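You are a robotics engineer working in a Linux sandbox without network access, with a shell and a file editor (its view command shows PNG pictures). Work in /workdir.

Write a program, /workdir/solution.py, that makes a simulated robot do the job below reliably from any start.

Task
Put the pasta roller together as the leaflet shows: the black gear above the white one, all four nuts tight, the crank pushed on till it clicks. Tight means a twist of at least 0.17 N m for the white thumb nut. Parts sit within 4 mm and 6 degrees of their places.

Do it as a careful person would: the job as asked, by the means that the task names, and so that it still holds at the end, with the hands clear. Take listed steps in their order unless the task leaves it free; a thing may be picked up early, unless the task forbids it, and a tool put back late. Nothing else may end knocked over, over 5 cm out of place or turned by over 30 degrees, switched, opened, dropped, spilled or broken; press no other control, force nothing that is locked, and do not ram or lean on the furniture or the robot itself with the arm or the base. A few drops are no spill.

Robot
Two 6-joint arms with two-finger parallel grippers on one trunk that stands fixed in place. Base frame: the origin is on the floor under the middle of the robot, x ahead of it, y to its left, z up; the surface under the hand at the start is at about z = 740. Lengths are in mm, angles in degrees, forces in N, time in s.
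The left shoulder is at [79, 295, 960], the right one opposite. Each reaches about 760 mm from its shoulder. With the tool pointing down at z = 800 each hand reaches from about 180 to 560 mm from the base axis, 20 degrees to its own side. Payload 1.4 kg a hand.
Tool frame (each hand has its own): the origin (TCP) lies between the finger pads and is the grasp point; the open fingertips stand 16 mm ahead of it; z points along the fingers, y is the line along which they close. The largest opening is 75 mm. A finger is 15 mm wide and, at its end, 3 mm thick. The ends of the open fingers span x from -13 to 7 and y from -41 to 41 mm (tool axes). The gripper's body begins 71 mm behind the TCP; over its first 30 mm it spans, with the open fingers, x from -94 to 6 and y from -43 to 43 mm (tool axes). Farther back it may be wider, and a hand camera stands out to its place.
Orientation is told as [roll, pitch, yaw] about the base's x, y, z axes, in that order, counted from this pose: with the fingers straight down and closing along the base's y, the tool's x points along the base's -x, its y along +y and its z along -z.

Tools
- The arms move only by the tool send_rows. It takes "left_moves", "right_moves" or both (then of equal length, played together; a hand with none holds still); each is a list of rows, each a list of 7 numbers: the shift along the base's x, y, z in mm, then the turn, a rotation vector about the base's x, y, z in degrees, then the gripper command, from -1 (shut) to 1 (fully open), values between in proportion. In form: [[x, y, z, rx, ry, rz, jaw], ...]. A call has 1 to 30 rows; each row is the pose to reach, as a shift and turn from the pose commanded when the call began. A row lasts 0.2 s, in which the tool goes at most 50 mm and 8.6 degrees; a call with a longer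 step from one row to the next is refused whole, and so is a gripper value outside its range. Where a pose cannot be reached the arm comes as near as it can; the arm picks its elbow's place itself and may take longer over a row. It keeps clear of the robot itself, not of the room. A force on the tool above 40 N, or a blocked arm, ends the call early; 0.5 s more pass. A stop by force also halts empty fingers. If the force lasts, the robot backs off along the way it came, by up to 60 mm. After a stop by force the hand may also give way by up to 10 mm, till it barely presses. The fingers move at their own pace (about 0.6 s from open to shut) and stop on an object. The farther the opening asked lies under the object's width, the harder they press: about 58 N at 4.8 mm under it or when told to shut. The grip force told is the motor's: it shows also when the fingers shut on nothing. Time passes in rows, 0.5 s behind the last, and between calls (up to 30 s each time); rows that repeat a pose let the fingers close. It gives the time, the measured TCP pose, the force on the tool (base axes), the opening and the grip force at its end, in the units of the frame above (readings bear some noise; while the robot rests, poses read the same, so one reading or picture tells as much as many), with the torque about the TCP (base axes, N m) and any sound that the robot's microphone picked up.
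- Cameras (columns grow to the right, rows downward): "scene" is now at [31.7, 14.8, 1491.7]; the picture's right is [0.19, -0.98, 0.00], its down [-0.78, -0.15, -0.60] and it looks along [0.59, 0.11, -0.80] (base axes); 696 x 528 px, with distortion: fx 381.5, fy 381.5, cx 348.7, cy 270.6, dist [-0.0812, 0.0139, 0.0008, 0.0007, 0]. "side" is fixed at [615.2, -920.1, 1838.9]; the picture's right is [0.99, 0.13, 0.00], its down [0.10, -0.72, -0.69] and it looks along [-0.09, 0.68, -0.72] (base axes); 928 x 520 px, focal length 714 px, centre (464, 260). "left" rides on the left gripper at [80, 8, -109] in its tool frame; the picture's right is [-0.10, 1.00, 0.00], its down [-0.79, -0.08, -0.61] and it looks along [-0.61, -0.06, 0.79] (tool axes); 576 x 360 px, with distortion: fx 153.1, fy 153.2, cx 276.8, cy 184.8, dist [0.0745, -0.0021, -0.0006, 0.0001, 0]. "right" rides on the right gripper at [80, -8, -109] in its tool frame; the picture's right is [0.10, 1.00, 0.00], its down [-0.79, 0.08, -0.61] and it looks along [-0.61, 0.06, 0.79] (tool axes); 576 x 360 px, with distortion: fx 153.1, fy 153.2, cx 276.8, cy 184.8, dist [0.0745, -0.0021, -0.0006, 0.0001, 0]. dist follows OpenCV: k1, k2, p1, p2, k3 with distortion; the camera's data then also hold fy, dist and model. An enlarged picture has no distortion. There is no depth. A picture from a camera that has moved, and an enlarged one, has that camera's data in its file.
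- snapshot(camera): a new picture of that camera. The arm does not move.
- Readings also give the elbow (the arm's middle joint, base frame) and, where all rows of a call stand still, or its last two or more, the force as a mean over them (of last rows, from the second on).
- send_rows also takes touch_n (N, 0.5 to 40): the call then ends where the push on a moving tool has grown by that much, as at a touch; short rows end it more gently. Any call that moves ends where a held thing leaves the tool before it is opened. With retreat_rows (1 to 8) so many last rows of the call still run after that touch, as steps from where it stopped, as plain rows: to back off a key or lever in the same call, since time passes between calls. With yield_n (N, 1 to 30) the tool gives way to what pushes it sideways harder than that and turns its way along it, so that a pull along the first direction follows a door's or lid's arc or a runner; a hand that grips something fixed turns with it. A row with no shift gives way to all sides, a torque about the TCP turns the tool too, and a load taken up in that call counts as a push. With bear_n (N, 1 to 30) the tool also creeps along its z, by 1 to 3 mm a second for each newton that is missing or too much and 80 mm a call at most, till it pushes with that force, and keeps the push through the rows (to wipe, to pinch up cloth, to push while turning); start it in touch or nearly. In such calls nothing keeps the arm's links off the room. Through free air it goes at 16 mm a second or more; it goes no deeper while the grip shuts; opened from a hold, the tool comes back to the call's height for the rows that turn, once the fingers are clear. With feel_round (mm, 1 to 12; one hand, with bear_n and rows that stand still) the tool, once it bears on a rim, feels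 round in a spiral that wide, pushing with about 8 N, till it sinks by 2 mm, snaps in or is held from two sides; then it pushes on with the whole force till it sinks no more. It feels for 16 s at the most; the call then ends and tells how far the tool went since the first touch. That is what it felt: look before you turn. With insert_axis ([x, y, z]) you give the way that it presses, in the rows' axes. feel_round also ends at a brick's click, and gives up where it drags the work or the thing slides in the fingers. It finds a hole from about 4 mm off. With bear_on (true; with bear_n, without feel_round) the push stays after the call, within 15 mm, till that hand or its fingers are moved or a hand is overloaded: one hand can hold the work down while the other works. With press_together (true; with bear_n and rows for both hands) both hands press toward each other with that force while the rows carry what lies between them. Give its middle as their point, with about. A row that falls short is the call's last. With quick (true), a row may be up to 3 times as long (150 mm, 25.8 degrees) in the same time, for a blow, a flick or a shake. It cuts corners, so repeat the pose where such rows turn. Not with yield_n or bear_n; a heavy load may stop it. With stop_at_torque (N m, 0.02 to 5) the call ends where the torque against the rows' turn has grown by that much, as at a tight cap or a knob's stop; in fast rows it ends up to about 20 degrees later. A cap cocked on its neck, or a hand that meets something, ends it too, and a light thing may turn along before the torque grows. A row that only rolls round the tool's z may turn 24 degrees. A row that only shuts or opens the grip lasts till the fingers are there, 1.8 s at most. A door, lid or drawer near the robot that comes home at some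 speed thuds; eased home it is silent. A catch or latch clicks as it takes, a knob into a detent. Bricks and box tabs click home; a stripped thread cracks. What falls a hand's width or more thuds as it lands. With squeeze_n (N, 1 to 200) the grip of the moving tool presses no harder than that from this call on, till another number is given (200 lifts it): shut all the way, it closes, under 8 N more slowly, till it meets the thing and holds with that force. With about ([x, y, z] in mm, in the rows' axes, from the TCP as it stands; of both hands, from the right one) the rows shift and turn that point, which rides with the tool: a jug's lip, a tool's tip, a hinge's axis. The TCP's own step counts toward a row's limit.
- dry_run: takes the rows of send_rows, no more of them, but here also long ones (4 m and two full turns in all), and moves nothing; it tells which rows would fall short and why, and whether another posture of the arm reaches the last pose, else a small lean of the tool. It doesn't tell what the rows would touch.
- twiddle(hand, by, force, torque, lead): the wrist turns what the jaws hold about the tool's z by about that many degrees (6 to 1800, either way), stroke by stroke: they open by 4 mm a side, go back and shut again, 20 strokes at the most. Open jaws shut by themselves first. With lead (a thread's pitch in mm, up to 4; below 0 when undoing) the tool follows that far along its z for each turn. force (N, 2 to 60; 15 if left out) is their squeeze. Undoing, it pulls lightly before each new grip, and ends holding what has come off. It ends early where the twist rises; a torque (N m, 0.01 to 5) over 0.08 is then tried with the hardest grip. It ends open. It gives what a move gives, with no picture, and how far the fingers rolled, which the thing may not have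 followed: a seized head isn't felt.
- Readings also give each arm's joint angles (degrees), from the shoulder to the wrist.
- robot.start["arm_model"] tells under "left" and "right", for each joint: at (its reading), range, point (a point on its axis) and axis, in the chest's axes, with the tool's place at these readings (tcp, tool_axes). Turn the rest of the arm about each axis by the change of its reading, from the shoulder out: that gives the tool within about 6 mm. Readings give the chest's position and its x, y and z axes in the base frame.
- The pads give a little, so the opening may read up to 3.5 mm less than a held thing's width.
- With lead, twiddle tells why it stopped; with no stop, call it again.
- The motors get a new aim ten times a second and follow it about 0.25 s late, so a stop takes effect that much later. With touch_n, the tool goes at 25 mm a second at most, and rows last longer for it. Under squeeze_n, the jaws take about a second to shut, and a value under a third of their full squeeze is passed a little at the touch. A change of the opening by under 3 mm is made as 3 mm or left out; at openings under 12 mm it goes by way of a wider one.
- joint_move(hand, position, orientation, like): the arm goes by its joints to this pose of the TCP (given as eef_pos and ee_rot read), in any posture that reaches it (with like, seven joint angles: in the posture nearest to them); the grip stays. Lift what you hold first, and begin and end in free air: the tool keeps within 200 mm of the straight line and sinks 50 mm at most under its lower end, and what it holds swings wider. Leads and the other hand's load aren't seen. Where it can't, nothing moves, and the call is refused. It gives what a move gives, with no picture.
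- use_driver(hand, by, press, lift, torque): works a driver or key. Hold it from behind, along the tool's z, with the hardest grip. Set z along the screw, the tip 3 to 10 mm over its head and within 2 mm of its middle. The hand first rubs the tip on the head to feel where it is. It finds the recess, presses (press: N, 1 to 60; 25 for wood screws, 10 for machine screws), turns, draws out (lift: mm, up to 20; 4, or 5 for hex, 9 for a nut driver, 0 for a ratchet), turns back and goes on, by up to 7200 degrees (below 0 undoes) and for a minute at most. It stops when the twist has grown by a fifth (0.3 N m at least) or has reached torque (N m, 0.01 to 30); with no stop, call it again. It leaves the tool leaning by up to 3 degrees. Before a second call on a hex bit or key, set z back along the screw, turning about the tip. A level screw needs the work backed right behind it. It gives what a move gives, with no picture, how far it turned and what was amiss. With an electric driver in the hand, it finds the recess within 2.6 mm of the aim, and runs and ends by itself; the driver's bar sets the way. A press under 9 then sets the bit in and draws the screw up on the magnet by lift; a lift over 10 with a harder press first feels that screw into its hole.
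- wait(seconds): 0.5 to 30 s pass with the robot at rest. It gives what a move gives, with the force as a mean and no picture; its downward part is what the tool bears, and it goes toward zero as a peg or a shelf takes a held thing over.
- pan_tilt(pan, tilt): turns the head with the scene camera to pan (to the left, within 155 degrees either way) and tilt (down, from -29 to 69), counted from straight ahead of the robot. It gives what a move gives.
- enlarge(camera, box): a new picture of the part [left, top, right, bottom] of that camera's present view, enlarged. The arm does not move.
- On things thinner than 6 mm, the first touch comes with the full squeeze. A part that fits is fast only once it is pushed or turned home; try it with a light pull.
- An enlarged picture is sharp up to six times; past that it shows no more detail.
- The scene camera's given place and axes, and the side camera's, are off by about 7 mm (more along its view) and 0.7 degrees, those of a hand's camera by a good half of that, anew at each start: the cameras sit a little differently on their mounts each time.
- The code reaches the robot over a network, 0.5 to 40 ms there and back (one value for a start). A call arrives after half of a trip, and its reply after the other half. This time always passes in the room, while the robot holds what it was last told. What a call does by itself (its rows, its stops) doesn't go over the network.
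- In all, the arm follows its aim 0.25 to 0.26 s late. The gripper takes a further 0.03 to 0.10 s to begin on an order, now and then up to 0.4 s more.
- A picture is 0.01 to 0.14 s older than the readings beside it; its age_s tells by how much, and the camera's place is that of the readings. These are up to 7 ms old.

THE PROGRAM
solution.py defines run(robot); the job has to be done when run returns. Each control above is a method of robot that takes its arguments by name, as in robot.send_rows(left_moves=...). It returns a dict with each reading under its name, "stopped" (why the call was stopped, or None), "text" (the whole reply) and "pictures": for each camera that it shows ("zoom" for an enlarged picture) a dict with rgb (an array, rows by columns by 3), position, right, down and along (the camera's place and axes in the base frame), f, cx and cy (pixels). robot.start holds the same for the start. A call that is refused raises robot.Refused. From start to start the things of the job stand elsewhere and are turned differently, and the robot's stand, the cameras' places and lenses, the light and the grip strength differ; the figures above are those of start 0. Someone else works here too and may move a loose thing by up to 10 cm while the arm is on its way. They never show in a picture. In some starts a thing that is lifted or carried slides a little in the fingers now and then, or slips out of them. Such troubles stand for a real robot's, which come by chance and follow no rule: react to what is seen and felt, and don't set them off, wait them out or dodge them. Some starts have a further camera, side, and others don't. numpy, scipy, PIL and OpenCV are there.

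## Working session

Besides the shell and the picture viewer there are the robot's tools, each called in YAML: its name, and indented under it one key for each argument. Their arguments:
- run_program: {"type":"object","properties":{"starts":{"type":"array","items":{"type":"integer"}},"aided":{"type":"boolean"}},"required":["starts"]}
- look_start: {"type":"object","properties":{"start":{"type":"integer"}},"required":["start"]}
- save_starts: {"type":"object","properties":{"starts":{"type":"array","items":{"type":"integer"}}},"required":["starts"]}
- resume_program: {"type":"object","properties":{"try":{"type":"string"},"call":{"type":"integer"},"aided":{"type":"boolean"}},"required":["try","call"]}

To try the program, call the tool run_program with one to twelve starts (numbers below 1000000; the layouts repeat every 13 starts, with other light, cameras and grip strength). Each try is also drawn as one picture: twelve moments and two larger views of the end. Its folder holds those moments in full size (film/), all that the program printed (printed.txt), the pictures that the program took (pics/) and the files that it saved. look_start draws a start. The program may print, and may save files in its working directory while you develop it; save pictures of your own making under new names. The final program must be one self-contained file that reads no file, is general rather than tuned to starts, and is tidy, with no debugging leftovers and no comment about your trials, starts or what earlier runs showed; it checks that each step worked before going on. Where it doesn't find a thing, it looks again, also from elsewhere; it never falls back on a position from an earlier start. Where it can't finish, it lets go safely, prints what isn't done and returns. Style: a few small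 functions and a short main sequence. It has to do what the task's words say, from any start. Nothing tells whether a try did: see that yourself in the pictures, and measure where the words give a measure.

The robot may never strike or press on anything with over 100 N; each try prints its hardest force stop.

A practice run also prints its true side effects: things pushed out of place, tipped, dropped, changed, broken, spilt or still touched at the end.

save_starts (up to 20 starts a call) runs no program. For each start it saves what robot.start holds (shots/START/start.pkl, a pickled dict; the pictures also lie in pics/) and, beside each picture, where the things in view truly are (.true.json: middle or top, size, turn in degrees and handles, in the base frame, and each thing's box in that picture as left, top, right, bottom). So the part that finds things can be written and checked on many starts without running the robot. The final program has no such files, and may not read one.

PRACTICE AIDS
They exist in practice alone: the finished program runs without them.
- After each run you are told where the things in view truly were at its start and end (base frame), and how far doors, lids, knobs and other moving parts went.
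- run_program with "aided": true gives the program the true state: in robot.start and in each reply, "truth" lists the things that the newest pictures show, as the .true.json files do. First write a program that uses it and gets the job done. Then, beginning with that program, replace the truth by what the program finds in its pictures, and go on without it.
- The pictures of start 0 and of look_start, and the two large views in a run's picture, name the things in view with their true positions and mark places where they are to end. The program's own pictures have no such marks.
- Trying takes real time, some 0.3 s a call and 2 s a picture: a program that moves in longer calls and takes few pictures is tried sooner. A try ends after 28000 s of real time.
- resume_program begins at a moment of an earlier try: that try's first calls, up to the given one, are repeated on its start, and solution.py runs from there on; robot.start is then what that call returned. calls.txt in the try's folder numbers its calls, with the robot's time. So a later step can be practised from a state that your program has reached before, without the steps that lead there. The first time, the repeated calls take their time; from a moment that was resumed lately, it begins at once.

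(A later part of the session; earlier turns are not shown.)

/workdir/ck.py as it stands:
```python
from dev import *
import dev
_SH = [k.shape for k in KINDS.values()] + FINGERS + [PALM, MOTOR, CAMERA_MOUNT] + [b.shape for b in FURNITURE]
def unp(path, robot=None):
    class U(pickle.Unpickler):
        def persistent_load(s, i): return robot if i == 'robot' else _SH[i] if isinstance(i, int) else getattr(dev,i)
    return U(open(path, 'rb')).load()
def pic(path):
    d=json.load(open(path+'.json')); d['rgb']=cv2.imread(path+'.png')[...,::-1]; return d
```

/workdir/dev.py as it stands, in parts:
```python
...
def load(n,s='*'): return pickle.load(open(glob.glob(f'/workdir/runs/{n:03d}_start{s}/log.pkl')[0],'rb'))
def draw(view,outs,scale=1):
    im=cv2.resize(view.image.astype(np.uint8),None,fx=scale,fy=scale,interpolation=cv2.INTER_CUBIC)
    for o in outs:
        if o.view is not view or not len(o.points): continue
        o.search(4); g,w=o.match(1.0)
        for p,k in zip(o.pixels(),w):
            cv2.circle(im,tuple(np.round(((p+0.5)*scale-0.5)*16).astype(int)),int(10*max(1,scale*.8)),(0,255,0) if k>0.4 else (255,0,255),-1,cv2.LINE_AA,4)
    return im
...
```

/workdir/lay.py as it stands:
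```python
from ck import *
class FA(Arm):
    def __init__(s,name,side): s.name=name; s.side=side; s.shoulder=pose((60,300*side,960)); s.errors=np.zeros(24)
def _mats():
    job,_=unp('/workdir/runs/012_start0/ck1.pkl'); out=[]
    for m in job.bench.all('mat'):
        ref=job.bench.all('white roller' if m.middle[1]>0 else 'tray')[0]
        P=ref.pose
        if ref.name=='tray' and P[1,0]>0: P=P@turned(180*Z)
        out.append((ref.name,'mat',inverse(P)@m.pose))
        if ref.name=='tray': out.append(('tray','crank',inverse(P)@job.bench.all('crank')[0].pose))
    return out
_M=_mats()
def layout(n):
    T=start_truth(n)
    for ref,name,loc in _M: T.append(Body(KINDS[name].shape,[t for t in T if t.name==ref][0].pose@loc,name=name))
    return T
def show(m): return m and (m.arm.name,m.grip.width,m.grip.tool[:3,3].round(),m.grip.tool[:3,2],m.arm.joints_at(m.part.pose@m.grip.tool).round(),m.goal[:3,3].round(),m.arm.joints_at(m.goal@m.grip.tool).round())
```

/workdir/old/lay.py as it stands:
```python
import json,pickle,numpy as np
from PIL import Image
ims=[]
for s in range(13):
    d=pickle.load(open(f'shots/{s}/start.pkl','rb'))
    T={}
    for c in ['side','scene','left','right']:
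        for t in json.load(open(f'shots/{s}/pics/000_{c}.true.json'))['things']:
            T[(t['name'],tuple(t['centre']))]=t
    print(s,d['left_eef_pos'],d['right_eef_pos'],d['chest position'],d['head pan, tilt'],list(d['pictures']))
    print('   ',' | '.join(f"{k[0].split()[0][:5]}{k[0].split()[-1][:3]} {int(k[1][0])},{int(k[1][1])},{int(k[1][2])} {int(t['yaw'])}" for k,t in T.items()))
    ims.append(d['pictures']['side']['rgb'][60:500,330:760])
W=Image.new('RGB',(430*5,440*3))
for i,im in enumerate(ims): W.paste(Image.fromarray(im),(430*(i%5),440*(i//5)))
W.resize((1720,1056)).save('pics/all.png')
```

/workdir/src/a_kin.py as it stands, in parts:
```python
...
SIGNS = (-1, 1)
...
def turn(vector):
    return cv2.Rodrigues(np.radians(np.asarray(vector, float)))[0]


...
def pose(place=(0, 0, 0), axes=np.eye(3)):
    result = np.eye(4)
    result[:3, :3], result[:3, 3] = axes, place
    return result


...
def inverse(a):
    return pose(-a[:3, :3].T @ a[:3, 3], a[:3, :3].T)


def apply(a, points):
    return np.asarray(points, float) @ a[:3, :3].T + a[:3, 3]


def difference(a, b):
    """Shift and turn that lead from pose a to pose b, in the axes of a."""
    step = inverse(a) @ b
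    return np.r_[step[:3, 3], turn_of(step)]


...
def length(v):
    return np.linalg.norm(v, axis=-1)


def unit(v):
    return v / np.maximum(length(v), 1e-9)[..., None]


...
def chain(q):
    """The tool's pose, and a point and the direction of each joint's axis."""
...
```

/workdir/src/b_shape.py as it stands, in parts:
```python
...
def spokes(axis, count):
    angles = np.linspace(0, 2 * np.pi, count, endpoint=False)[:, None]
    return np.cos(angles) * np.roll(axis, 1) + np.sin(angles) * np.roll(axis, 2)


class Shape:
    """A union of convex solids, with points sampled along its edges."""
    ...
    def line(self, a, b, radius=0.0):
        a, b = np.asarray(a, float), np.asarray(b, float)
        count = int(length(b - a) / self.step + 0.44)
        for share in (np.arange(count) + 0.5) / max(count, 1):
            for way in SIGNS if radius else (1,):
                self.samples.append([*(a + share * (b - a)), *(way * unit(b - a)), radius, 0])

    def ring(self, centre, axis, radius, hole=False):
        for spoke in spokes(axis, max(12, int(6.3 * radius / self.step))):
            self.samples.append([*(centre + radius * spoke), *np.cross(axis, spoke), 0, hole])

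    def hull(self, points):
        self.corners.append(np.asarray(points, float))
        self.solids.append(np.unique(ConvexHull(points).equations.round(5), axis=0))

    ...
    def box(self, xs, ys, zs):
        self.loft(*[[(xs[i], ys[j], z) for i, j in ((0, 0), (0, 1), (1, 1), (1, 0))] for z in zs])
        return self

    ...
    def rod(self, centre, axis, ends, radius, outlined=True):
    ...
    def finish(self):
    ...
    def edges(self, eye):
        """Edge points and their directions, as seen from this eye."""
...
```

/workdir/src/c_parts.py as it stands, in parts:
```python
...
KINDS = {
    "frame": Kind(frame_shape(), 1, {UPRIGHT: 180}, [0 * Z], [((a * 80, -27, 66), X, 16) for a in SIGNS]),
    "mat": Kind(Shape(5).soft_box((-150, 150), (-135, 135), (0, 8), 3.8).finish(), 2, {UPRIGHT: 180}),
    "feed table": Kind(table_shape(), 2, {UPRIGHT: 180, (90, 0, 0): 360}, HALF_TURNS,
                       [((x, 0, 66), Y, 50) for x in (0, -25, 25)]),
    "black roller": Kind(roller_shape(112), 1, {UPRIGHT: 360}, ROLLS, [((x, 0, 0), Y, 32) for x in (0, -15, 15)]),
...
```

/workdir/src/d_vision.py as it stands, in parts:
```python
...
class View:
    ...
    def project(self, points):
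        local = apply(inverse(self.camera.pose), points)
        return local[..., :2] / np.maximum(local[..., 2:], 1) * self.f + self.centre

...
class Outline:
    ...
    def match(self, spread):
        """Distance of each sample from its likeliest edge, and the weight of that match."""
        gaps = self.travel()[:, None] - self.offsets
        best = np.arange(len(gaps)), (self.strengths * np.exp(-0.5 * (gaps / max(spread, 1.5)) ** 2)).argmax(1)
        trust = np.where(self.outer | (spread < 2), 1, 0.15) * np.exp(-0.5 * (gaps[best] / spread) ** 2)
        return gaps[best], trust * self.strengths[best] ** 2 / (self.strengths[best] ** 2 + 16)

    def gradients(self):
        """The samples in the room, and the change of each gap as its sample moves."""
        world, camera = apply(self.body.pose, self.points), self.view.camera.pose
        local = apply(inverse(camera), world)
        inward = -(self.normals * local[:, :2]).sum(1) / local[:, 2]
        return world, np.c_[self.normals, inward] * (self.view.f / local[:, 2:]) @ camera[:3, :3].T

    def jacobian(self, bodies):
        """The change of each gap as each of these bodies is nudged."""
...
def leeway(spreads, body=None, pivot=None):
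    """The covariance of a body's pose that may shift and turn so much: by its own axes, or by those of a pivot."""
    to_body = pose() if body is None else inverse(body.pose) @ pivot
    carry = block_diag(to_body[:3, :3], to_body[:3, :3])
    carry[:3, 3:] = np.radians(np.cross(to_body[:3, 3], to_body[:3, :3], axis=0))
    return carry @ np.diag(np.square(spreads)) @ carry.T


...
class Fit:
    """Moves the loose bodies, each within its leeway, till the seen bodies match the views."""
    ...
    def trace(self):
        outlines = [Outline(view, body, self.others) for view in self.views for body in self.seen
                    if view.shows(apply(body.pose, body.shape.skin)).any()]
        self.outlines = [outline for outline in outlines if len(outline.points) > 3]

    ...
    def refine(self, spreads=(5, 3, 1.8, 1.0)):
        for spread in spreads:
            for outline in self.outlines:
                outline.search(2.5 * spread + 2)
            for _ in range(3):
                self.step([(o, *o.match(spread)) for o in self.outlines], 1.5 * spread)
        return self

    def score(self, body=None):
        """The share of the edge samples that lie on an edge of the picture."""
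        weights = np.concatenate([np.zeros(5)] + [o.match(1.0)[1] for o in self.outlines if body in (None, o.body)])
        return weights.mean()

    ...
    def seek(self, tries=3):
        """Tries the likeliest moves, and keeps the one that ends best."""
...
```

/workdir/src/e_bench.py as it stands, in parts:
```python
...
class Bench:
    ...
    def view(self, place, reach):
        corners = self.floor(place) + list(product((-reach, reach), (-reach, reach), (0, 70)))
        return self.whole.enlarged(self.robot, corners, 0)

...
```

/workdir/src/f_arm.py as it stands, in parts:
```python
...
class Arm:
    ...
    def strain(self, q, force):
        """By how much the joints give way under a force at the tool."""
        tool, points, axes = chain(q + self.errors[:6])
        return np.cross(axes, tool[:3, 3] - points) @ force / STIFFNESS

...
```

View /workdir/pics/m.png

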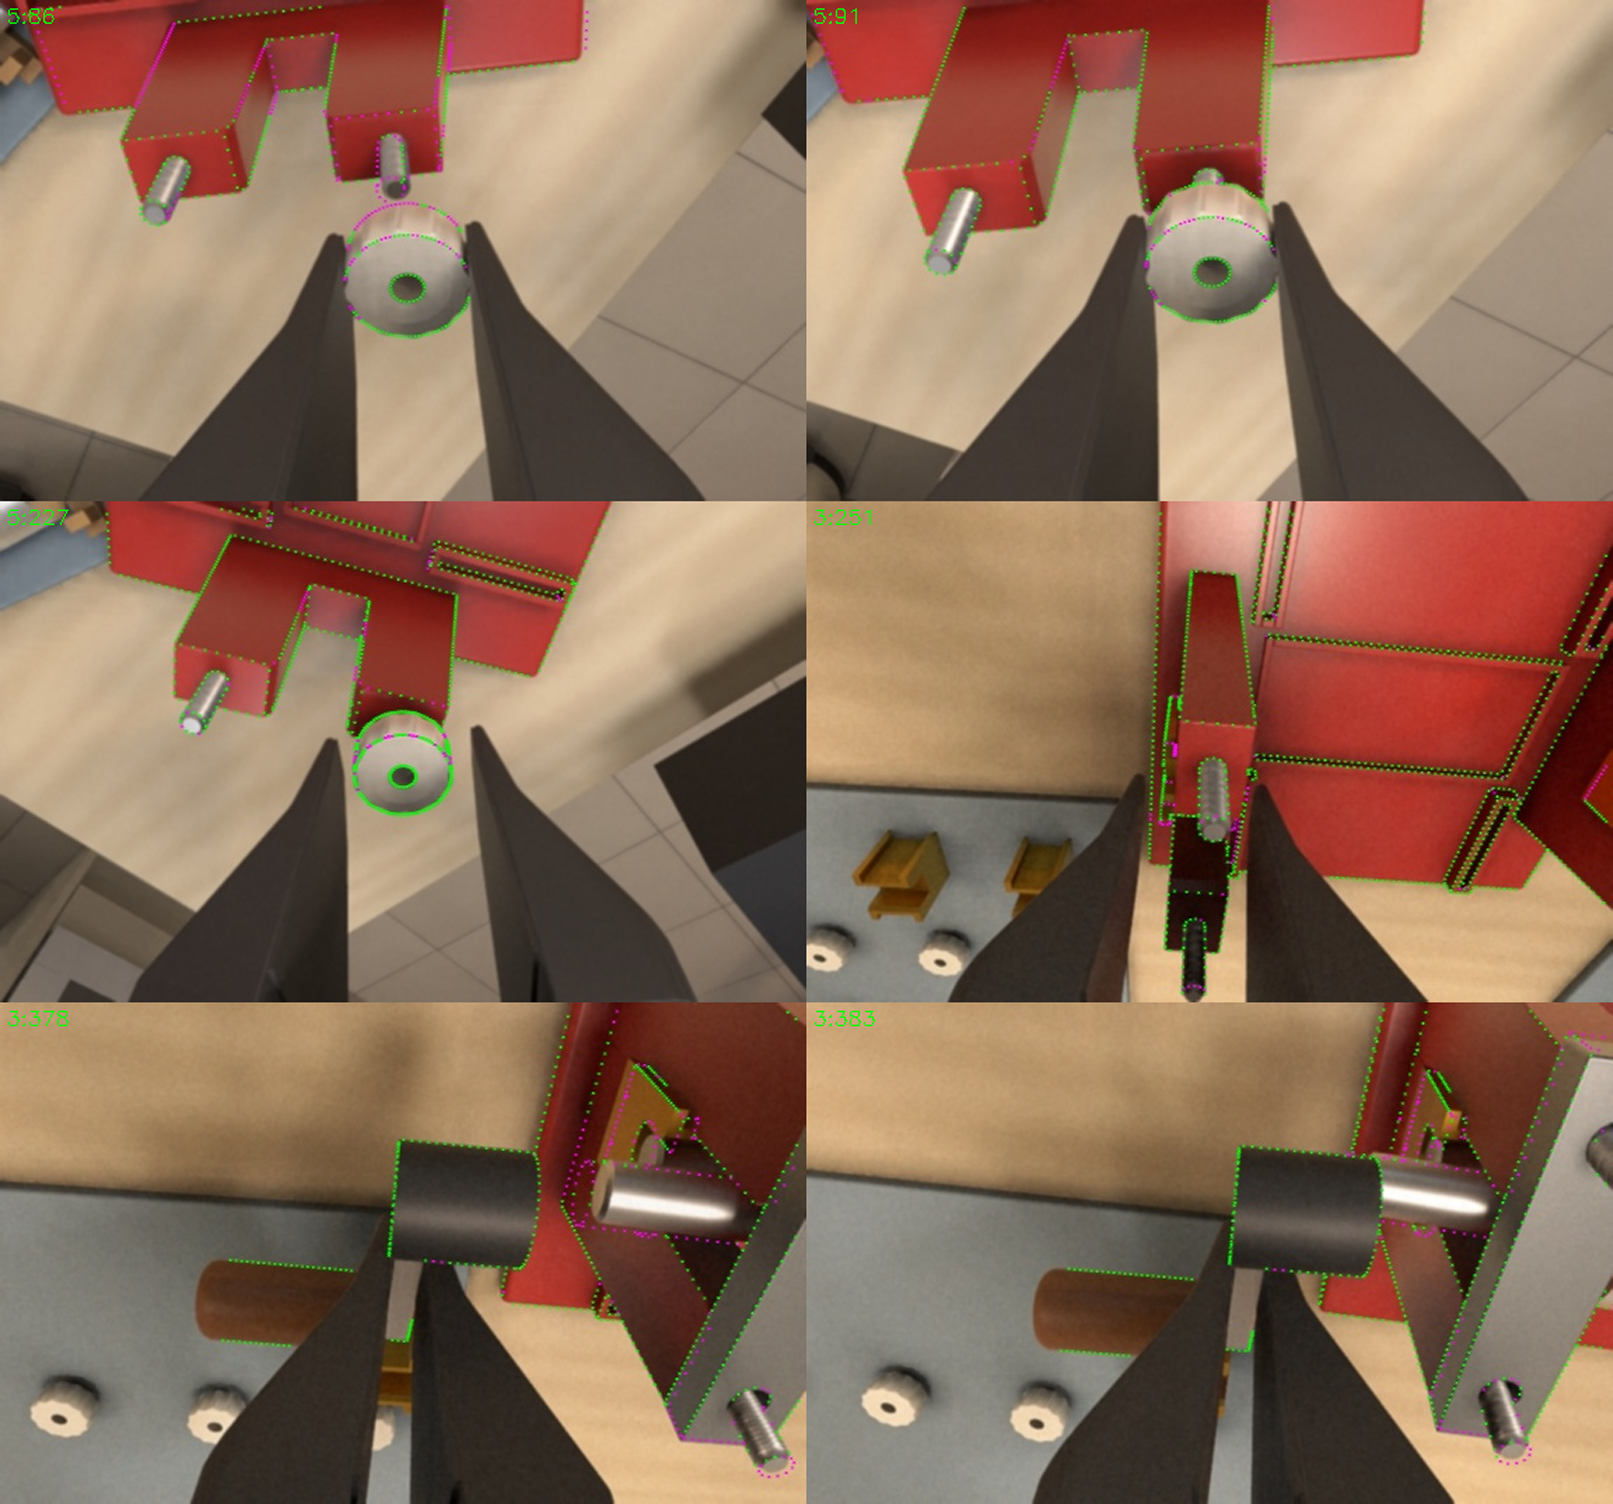

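```bash
cd /workdir && cat >> ck.py <<'E'
def fitof(path):
    views,seen,others,loose,st=unp(path); C=np.linalg.inv(st)
    return Fit(views,seen,{b:C[6*i:6*i+6,6*i:6*i+6] for i,b in enumerate(loose)},others[len(seen):])
def crop(view,body,outs=(),scale=3,b=12):
    p=view.project(body.vertices); lo=np.maximum(p.min(0)-b,0).astype(int); hi=(p.max(0)+b).astype(int)
    return draw(view,outs,scale)[lo[1]*scale:hi[1]*scale,lo[0]*scale:hi[0]*scale]
def side(ims,path='pics/m.png'):
    h=max(i.shape[0] for i in ims); cv2.imwrite(path,np.hstack([np.pad(i,((0,h-i.shape[0]),(0,4),(0,0))) for i in ims])[...,::-1])
E
ls runs/014_*/v/*tray.pkl; python - <<'E'
from ck import *
ims=[]
for f in ['3/v/155','3/v/171','4/v/149']:
    F=fitof('runs/014_start%s_tray.pkl'%f); F.seek(); ims.append(crop(F.views[0],F.seen[0]))
side(ims)
E
python - <<'E'
import json,glob
for f in glob.glob('/workdir/shots/2/pics/*scene.true.json'):
    for t in json.load(open(f))['things']:
        if 'tray' in t['name'] or 'roller' in t['name']: print({k:v for k,v in t.items() if k!='box'})
E
```

```text
runs/014_start2/v/72_tray.pkl
runs/014_start2/v/78_tray.pkl
runs/014_start2/v/87_tray.pkl
runs/014_start3/v/155_tray.pkl
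runs/014_start3/v/163_tray.pkl
runs/014_start3/v/171_tray.pkl
runs/014_start3/v/177_tray.pkl
runs/014_start3/v/183_tray.pkl
runs/014_start3/v/186_tray.pkl
runs/014_start3/v/189_tray.pkl
runs/014_start4/v/149_tray.pkl
runs/014_start4/v/156_tray.pkl
runs/014_start4/v/164_tray.pkl
runs/014_start4/v/169_tray.pkl
runs/014_start4/v/175_tray.pkl
runs/014_start4/v/178_tray.pkl
runs/014_start4/v/181_tray.pkl
{'name': 'red roller frame', 'centre': [535.0, 105.0, 808.0], 'size': [200.0, 186.0, 137.0], 'yaw': -68.0, 'tilt': 0, 'foot_top_z': [740.0, 877.0]}
{'name': 'white-geared roller', 'centre': [425.0, 419.0, 770.0], 'size': [33.0, 33.0, 198.0], 'yaw': -2.0, 'tilt': 90, 'foot_top_z': [753.0, 787.0]}
{'name': 'black-geared roller', 'centre': [495.0, 407.0, 770.0], 'size': [33.0, 33.0, 216.0], 'yaw': -2.0, 'tilt': 90, 'foot_top_z': [753.0, 787.0]}
{'name': 'flour tray', 'centre': [595.0, -130.0, 758.0], 'size': [110.0, 46.0, 20.0], 'yaw': -90.0, 'tilt': 0, 'foot_top_z': [748.0, 768.0]}
```

View /workdir/pics/m.png

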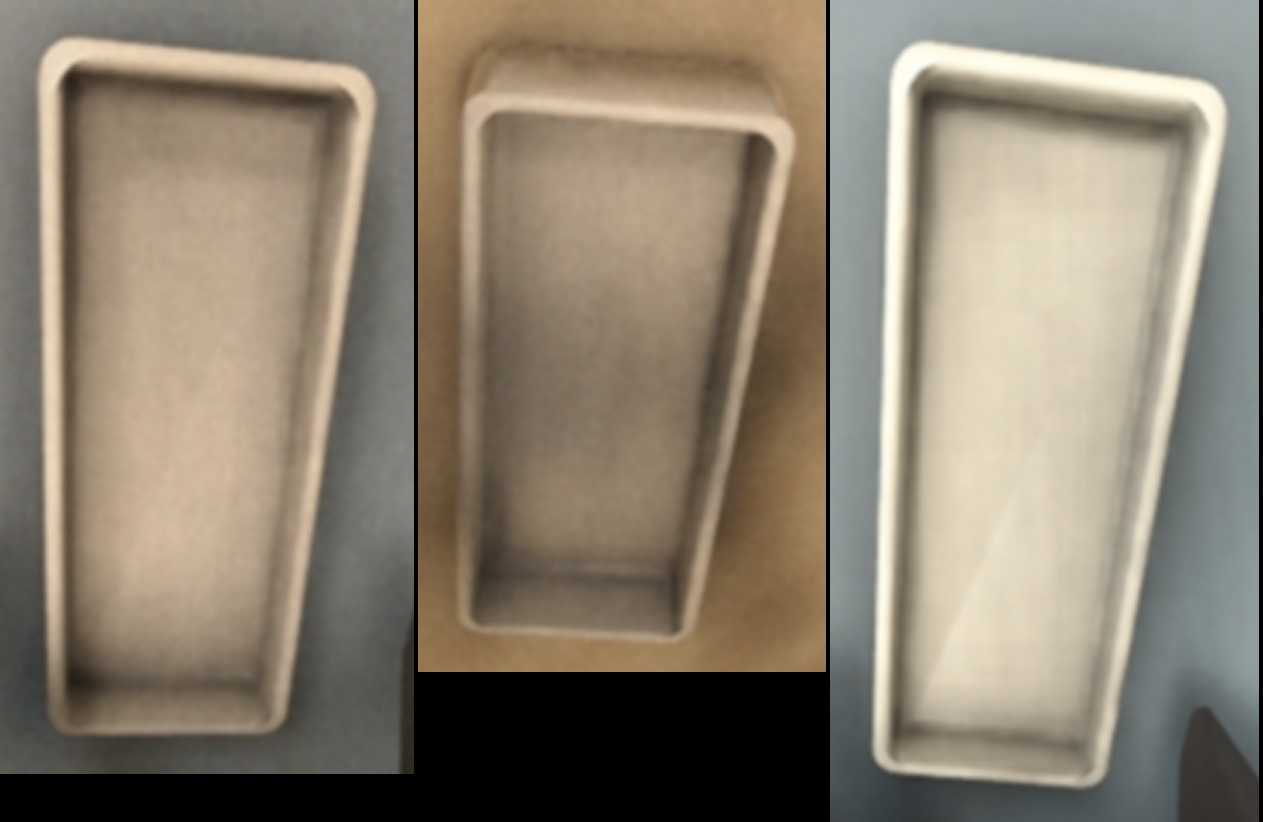

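```bash
cd /workdir && python - <<'E'
from ck import *
def tray(L=55,W=23,t=2.0,r=4.5):
    s=Shape(2)
    rim=[(np.sign(sp)*(L-r,W-r,0),sp) for sp in spokes(Z,12)@turn(15*Z)]
    k=1/np.cos(np.radians(15))
    for a,b in zip(rim,rim[1:]+rim[:1]):
        s.hull([c+rr*k*sp+z*Z for c,sp in (a,b) for rr in (r,r-t) for z in (0,20)])
        for rr in (r,r-t): s.line(a[0]+rr*k*a[1]+20*Z,b[0]+rr*k*b[1]+20*Z)
    s.hull(list(product((-52, 52), (-20, 20), (0, 3))))
    return s.finish()
ims=[]
for f in ['3/v/155','3/v/171','4/v/149','2/v/72','2/v/87','4/v/164','3/v/163','4/v/156','3/v/177','4/v/169']:
    o=[]
    for sh in (KINDS['tray'].shape,tray(),tray(t=2.4)):
        F=fitof('runs/014_start%s_tray.pkl'%f); T=F.seen[0]; T.shape=sh; F.trace(); F.seek(); s=F.score(T); P=T.pose
        if len(o)==3 and len(ims)<5: ims.append(crop(F.views[0],F.seen[0],F.outlines,2))
        G=Fit(F.views,[T],{T:leeway([4,4,4,1,1,1])},F.others).seek(6).refine()
        o+=['%.2f'%s,'%.2f'%G.score(),difference(P,T.pose).round(1)]
    print(f,*o)
side(ims)
E
```

```text
3/v/155 0.49 0.76 [-0.5  0.2 -3.5  0.6  0.6  0.1] 0.42 0.69 [-0.5  0.3 -3.5  0.7  0.6  0.2] 0.63 0.87 [-0.1 -0.  -2.   0.7  0.2  0.1]
3/v/171 0.61 0.74 [-0.3 -0.8  0.2 -2.9  0.3  0.2] 0.76 0.71 [-0.   0.  -0.7 -0.1  0.3  0. ] 0.87 0.87 [ 0.  -0.  -0.2 -0.1  0.  -0. ]
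4/v/149 0.64 0.79 [-0.   0.5 -1.   2.6 -0.5  0.1] 0.58 0.72 [-0.1  0.  -1.7  0.4  0.1  0. ] 0.83 0.91 [-0.   0.  -1.   0.4  0.3 -0. ]
2/v/72 0.79 0.82 [ 0.6  0.1 -0.7  0.9  1.1 -0.3] 0.65 0.84 [-0.2 -0.  -1.   0.3 -0.   0. ] 0.86 0.90 [-0.2 -0.  -0.6  0.3 -0.1  0. ]
2/v/87 0.79 0.79 [ 0.   0.1 -0.1 -0.1  0.3  0.2] 0.79 0.57 [-0.1  0.8 -0.  -1.1 -0.1  1.5] 0.81 0.81 [-0.1  0.1 -0.2 -0.   0.2  0.2]
4/v/164 0.66 0.71 [ 0.3 -0.9 -1.1 -3.2  0.6  0.1] 0.69 0.74 [ 2.   0.1 -1.   0.2  1.4  0. ] 0.76 0.80 [ 1.7  0.1 -0.6  0.3  1.4  0.1]
3/v/163 0.65 0.65 [-0.1  0.  -0.   0.1 -0.  -0. ] 0.68 0.69 [-0.1  0.1 -0.   0.3 -0.2  0. ] 0.79 0.79 [ 0.   0.1  0.   0.3 -0.1  0. ]
4/v/156 0.74 0.73 [-0.   0.   0.   0.1 -0.1  0. ] 0.74 0.74 [-0.1  0.  -0.1  0.  -0.2 -0. ] 0.91 0.91 [-0.  -0.  -0.  -0.1  0.  -0. ]
3/v/177 0.64 0.64 [ 0.1  0.   0.1  0.1 -0.2 -0. ] 0.63 0.62 [-0.   0.1  0.2  0.1 -0.1 -0.2] 0.67 0.66 [ 0.1  0.1  0.1  0.6 -0.2  0.1]
4/v/169 0.63 0.65 [-0.2  0.   0.3  0.1  0.1  0. ] 0.65 0.66 [-0.7  0.1  0.8  0.1  0.3 -0.3] 0.59 0.58 [-0.8  0.2  1.   0.1  0.3 -0.3]
```

View /workdir/pics/m.png

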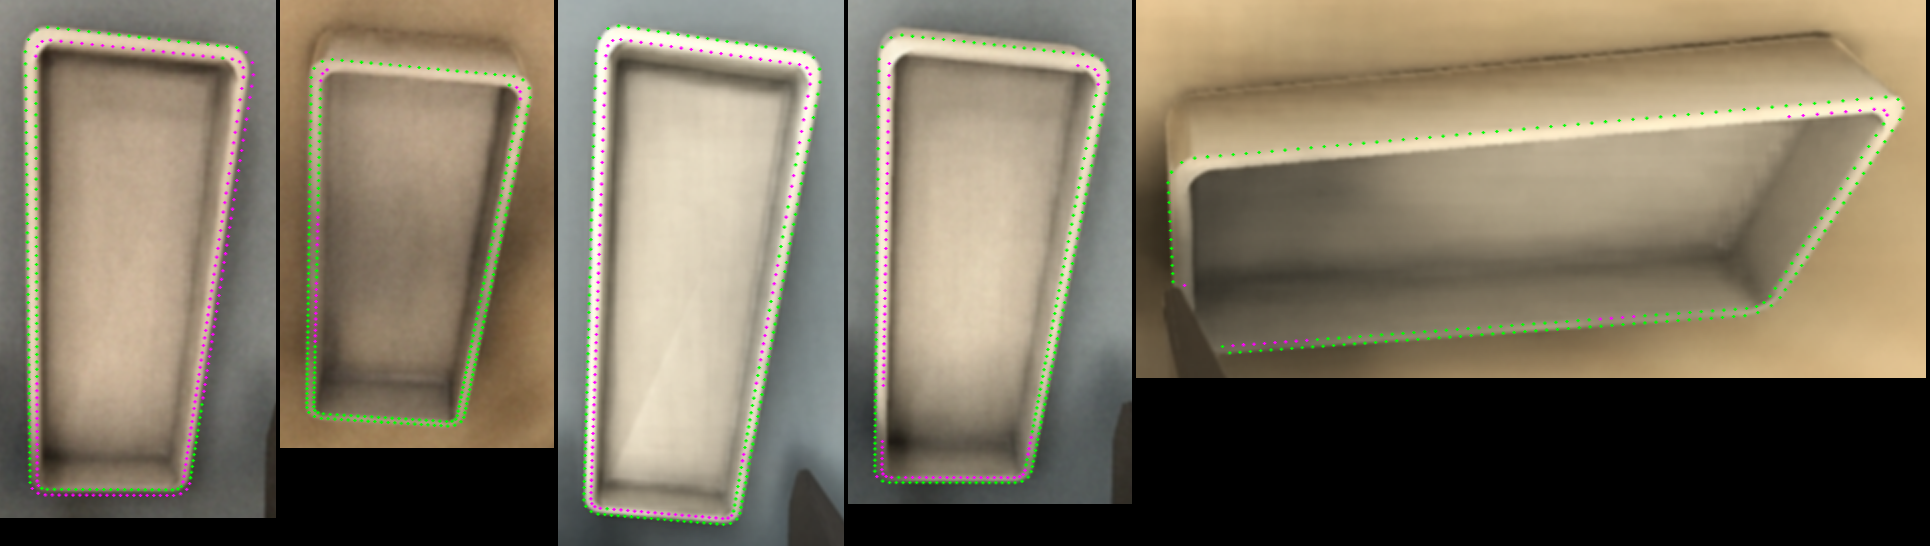

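```bash
cd /workdir && cat > t_dim.py <<'E'
from ck import *
def dims(make,p0,files,which=None,iters=3):
    p=np.array(p0,float); Fs=[]
    for f in files:
        F=fitof(f); T=F.seen[0] if which is None else [b for b in F.seen if b.name==which][0]; T.shape=make(*p); F.trace(); F.seek()
        if F.score(T)>0.4: Fs.append((F,T,T.pose))
    for it in range(iters):
        sh=make(*p); ds=[make(*(p+0.004*e)) for e in np.eye(len(p))]; H=np.eye(len(p))/0.5**2; g=H@(p-p0); sc=[]
        for F,T,P in Fs:
            T.shape=sh; G=Fit(F.views,[T],{T:leeway([4,4,4,1,1,1])},F.others).refine((2,1.5,1)); o=G.outlines[0]; gap,w=o.match(1.2); sc.append(G.score())
            eye=apply(inverse(T.pose),o.view.camera.pose[:3,3]); _,gr=o.gradients()
            D=np.array([(((d.edges(eye)[0][o.index]-sh.edges(eye)[0][o.index])@T.pose[:3,:3].T)*gr).sum(1)/0.004 for d in ds]).T
            J=o.jacobian([T]); w=w*30/w.sum(); A=np.linalg.inv(J.T*w@J+np.diag([.01]*3+[2]*3)); D2=D-J@A@(J.T*w@D)
            H=H+D2.T*w@D2; g=g+D2.T*w@gap
        p=p-np.linalg.solve(H,g); print(p,np.sqrt(np.diag(np.linalg.inv(H))),'score',np.mean(sc).round(2))
    print('depth',np.array([(T.middle-apply(P,T.shape.middle))@unit(T.middle-F.views[0].camera.pose[:3,3]) for F,T,P in Fs]).round(1))
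    return Fs
E
python - <<'E'
from t_dim import *
def tray(W=23,t=2.0,r=4.5,L=55):
    s=Shape(2)
    rim=[(np.sign(sp)*(L-r,W-r,0),sp) for sp in spokes(Z,12)@turn(15*Z)]
    k=1/np.cos(np.radians(15))
    for a,b in zip(rim,rim[1:]+rim[:1]):
        s.hull([c+rr*k*sp+z*Z for c,sp in (a,b) for rr in (r,r-t) for z in (0,20)])
        for rr in (r,r-t): s.line(a[0]+rr*k*a[1]+20*Z,b[0]+rr*k*b[1]+20*Z)
    s.hull(list(product((-52, 52), (-20, 20), (0, 3))))
    return s.finish()
dims(tray,[23,2.7,5.1],['runs/014_start%s_tray.pkl'%f for f in ['3/v/155','3/v/171','4/v/149','2/v/72','2/v/87','4/v/164','3/v/163','4/v/156']])
def nut(r,z,h):
    s = Shape(0.8).rod(0 * Z, Z, (z, 16), r).rod(0 * Z, Z, (0, z), 7, outlined=False)
    for z in (0, 16): s.ring(z * Z, Z, h, hole=True)
    return s.finish()
print(sorted(glob.glob('runs/014_*/v/*nut.pkl'))[:14])
dims(lambda z,h:nut(11.65,z,h),[5.3,3.1],sorted(glob.glob('runs/014_*/v/*nut.pkl'))[:10])
def block(a,b,c,d,e,f):
    s = Shape(1.5).box((-a, a), (-b, b), (0, c))
    for j in SIGNS:
        s.box((-d, d), (j * b, j * e), (0, 34))
        for i in SIGNS: s.box((i * d, i * a), (j * b, j * f), (0, 34))
    return s.finish()
dims(block,[11.6,6.3,21,8.6,10.05,14],sorted(glob.glob('runs/014_start3/v/*block.pkl')))
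E
```

```text
[22.95  2.57  5.16] [0.08 0.06 0.28] score 0.86
[22.93  2.55  5.17] [0.08 0.06 0.28] score 0.87
[22.93  2.54  5.17] [0.08 0.06 0.29] score 0.87
depth [ 1.2 -0.1  0.6  0.4  0.1  0.9 -0.1  0.1]
['runs/014_start4/v/221_nut.pkl', 'runs/014_start4/v/227_nut.pkl', 'runs/014_start4/v/236_nut.pkl', 'runs/014_start4/v/243_nut.pkl', 'runs/014_start4/v/249_nut.pkl', 'runs/014_start4/v/253_nut.pkl', 'runs/014_start4/v/257_nut.pkl', 'runs/014_start5/v/107_nut.pkl', 'runs/014_start5/v/117_nut.pkl', 'runs/014_start5/v/127_nut.pkl', 'runs/014_start5/v/137_nut.pkl', 'runs/014_start5/v/143_nut.pkl', 'runs/014_start5/v/149_nut.pkl', 'runs/014_start5/v/155_nut.pkl']
[5.27 3.17] [0.15 0.04] score 0.64
[5.28 3.18] [0.15 0.04] score 0.65
[5.3  3.18] [0.15 0.04] score 0.65
depth [ 2.4  0.3 -0.5  0.2  0.4 -0.4  0.3  1.7  1.4  1. ]
[11.72  6.32 20.94  8.71 10.09 14.14] [0.1  0.11 0.23 0.08 0.12 0.16] score 0.74
[11.86  6.37 20.86  8.81 10.18 14.32] [0.09 0.11 0.23 0.07 0.12 0.16] score 0.75
[11.92  6.38 20.85  8.85 10.24 14.37] [0.1  0.11 0.24 0.08 0.12 0.16] score 0.76
depth [2.1 2.6 2.4 2.5 2.8 2.7 2.3 1.6 2.4 2.6 3.4 3.  2.7]
```

```bash
cd /workdir && python - <<'E'
from t_dim import *
def block(b,c,d,e,f,z,a=11.6):
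    s = Shape(1.5).box((-a, a), (-b, b), (z, c))
    for j in SIGNS:
        s.box((-d, d), (j * b, j * e), (z, 34-z))
        for i in SIGNS: s.box((i * d, i * a), (j * b, j * f), (z, 34-z))
    return s.finish()
fs=sorted(glob.glob('runs/014_start3/v/*block.pkl')); print([f[-13:-10] for f in fs])
Fs=dims(block,[6.3,21,8.6,10.05,14,0.3],fs)
ims=[]
for F,T,P in Fs[0:13:2]:
    G=Fit(F.views,[T],{T:leeway([1]*6)},F.others); ims.append(crop(F.views[0],T,G.outlines,2))
side(ims[:5])
def bridge(a,z,h,y):
    s = Shape(1.5).box((-a, a), (-37, 37), (z, 10))
    for b in SIGNS: s.ring(np.array([0, b * y, 10]), Z, h, hole=True)
    return s.finish()
dims(bridge,[9,.2,3.45,25],sorted(glob.glob('runs/014_start[34]/v/*bridge.pkl')))
def roller(r,d,s_,e,g):
    s = Shape(2).rod(0 * X, X, (-d, d), r).rod(0 * X, X, (-g, e), s_)
    return s.rod(0 * X, X, (-104, -g), 16.5, outlined=False).finish()
fs=sorted(glob.glob('runs/014_start3/v/*roller.pkl')); print(fs)
dims(lambda d,s,e:roller(16,d,s,e,95.3),[66.9,6,93.8],fs[:2]); dims(lambda d,s,e:roller(16,d,s,e,95.3),[66.9,6,111.5],fs[2:])
M=pickle.load(open('runs/014_start3/mov.pkl','rb'))+pickle.load(open('runs/014_start4/mov.pkl','rb'))+pickle.load(open('runs/012_start6/mov.pkl','rb'))+pickle.load(open('runs/012_start1/mov.pkl','rb'))
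from lay import FA
a=FA('l',1); R={}
for n,q0,st,q,sd,aim,held,push in M:
    if push is None and len(st)>6:
        s=a.strain(q,-Z); R.setdefault(held,[]).append(np.r_[((q-st[-1])/s)[1:3]])
for k,v in R.items(): print(k,len(v),np.median(v,0),np.std(v,0))
E
```

```text
['205', '210', '218', '223', '233', '238', '243', '246', '271', '276', '285', '292', '303']
[ 6.25 20.78  8.62 10.   14.04  0.46] [0.1  0.24 0.03 0.06 0.09 0.14] score 0.75
[ 6.23 20.73  8.62  9.99 14.05  0.55] [0.1  0.24 0.03 0.06 0.09 0.14] score 0.75
[ 6.2  20.74  8.62 10.   14.05  0.6 ] [0.1  0.23 0.03 0.06 0.09 0.14] score 0.75
depth [-1.7 -0.3 -1.2 -0.4 -1.2 -0.3 -0.4 -0.9 -1.5 -0.3 -1.   0.1 -1.2]
[ 8.89  0.15  3.72 25.11] [0.04 0.11 0.05 0.08] score 0.71
[ 8.87  0.08  3.76 25.14] [0.04 0.14 0.04 0.06] score 0.78
[ 8.85  0.05  3.76 25.14] [0.04 0.15 0.04 0.06] score 0.78
depth [ 0.2 -0.1 -0.1 -0.3 -0.1 -0.1  1.6 -0.9 -0.8  0.1  0.6 -1. ]
['runs/014_start3/v/255_roller.pkl', 'runs/014_start3/v/260_roller.pkl', 'runs/014_start3/v/316_roller.pkl', 'runs/014_start3/v/323_roller.pkl']
[66.89  6.06 93.83] [0.45 0.17 0.49] score 0.76
[66.88  6.07 93.84] [0.45 0.17 0.49] score 0.77
[66.88  6.07 93.84] [0.45 0.17 0.49] score 0.76
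depth [2.4 0.2]
[ 66.62   5.92 111.52] [0.33 0.15 0.49] score 0.73
[ 66.55   5.89 111.51] [0.33 0.15 0.49] score 0.74
[ 66.53   5.88 111.5 ] [0.33 0.15 0.48] score 0.74
depth [ 2.7 -0.8]
None 238 [0.24 0.65] [1.27 3.37]
tray 6 [-0.12  0.61] [0.99 2.81]
block 14 [1.22 0.42] [0.74 1.69]
white roller 3 [2.28 7.31] [0.99 1.98]
black roller 1 [3.85 6.86] [0. 0.]
bridge 5 [ 0.94 -0.11] [0.54 2.38]
crank 2 [-0.46 -5.04] [2.73 3.02]
nut 3 [-0.24  2.22] [0.71 0.48]
feed table 5 [0.82 4.01] [1.04 3.7 ]<stdin>:29: RuntimeWarning: divide by zero encountered in divide
```

View /workdir/pics/m.png

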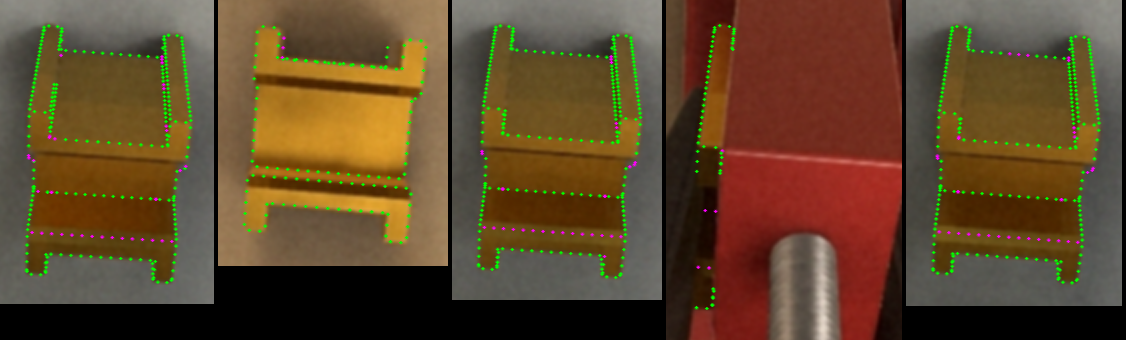

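```bash
cd /workdir && DQ='&' ./lg 14 3 379 394 'TEXT|fit|GAP' ; grep -h TEXT runs/014_start*/log.txt | cut -d' ' -f3- | sed 's/[0-9.]\+/N/g' | cut -c1-130 | sort | uniq -c | sort -rn | head; python - <<'E'
from ck import *
M=pickle.load(open('runs/014_start3/mov.pkl','rb'))
for n,q0,st,q,sd,aim,held,push in M:
    if push is not None and length(push)>3.9 and held in('crank','frame'): print(held,push.round(),q.round(),aim-q, (chain(aim)[0]-chain(q)[0])[:3,3].round())
E
```

```text
379 664s go r 11 [370 -48 845] err [-1 -1.6 -3.5] dq [-0.06 0.29 0.4 -0.27 -0.08 0.24] w 6.2 F [-3 -3 -0]
380 666s go r 6 [371 -49 846] err [-1.6 2.8 0.2] dq [0.3 0.21 -0.35 0.28 0.37 -0.22] w 6.2 F [0 -4 -4]
381 668s go r 7 [371 -30 845] err [-1.6 -14.8 1.6] dq [-0.8 -0.24 0.29 2.17 -1.54 1.53] w 6.2 F [-2 -9 1]
384 671s go r 7 [371 -29 845] err [-1.4 -15.2 1.8] dq [-0.76 0.29 -0.58 3.07 -1.76 1.57] w 6.2 F [-0 -12 1]
387 674s go r 7 [371 -27 845] err [-1.6 -15.6 1.8] dq [-0.74 0.23 -0.5 3.08 -1.8 1.8] w 6.2 F [5 -13 1]
390 677s go r 7 [372 -26 845] err [-2.2 -15.5 2.7] dq [-0.63 0.06 -0.43 3.14 -1.9 1.83] w 6.2 F [7 -13 -1]
394 681s SETBACK stopped in row 8 right hand: the arm was blocked; the commanded pose is now the measured one
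    177 TEXT send_rows stops so far: N
     36 TEXT wait stops so far: N
      4 TEXT joint_move stops so far: N
      3 TEXT twiddle fingers rolled: N | strokes: N | stopped: the arm has no room for the strokes
      2 TEXT send_rows stops so far: N | stopped in row N (left hand): the arm was blocked; the commanded pose is now the measured one
      2 TEXT send_rows heard: thud, thud | stops so far: N
      1 TEXT send_rows stops so far: N, the hardest at N N | stopped in row N (left hand): the force on the tool passed its limit at N N (
      1 TEXT send_rows stops so far: N | stopped in row N (right hand): the arm was blocked; the commanded pose is now the measured one
      1 TEXT send_rows stops so far: N | stopped in row N (left hand): the held thing left the tool; the commanded pose is now the measure
      1 TEXT send_rows stopped in row N (right hand): the held thing left the tool; the commanded pose is now the measured one
frame [-20.   3.   4.] [ 41.  54.  66.  39. -20. -42.] [ 5.26 -0.76  1.67 12.59 13.58 -2.44] [-102.   24.  -11.]
frame [-20.  -2.   4.] [-21.  34. 100.  31.   8.  34.] [ -2.66   0.29   3.71  18.65 -11.15   2.16] [-115.   -8.   -5.]
frame [-20.   2.   4.] [ 47.  41.  87.  35. -18. -51.] [ 5.2  -0.96  2.67 12.73 16.54 -1.86] [-111.    6.   -5.]
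frame [-20.  -1.   4.] [-22.  25. 114.  33.   2.  34.] [ -1.22   0.98   5.02  20.63 -11.93   3.14] [-125.    7.   11.]
frame [-20.   0.   4.] [-44.  42.  85.  50.   0.  37.] [ -4.7    0.55   2.94  13.56 -14.95   0.14] [-105.    5.   13.]
frame [-20.   1.   4.] [-25.  23. 116.  36.   1.  26.] [-1.73  1.11  4.85 17.85 -9.92  4.29] [-112.   10.   11.]
frame [-20.   1.   4.] [-24.  24. 116.  37.  -0.  27.] [-1.5   1.2   4.59 17.01 -9.03  4.43] [-106.   11.   11.]
frame [-20.   4.   4.] [ 48.  39.  90.  46.  -0. -47.] [ 4.82 -0.25  2.2   8.93 17.41 -1.26] [-96.  12.  16.]
frame [-20.  -2.   4.] [-25.  23. 117.  38.  -0.  25.] [ -2.64   1.33   3.88  14.82 -10.78   3.8 ] [-98.  -1.  12.]
frame [-20.  -1.   4.] [-25.  23. 117.  39.  -1.  25.] [ -2.45   1.12   4.12  14.26 -10.36   3.88] [-96.  -0.  12.]
crank [1. 5. 1.] [ 37.  39.  82.  57.  -0. -33.] [ 0.74 -1.86 -1.   -2.13  3.38 -1.35] [ 5. 24. 17.]
crank [0. 4. 0.] [ 38.  42.  79.  60.  -2. -33.] [ 1.94  1.03 -1.24 -3.63  4.08 -2.87] [-2. 34. -2.]
crank [0. 8. 0.] [ 38.  42.  77.  61.  -2. -33.] [ 2.72  0.28 -0.95 -6.88  8.02 -3.91] [-3. 56.  3.]
crank [ 0. 12.  0.] [ 38.  42.  77.  61.  -2. -33.] [ 3.54 -0.65 -0.91 -8.66 10.99 -5.15] [-7. 73. 13.]
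crank [ 0. 16.  0.] [ 38.  42.  77.  61.  -2. -33.] [  4.26  -1.96  -1.5  -10.46  14.02  -6.19] [-9. 92. 29.]
```

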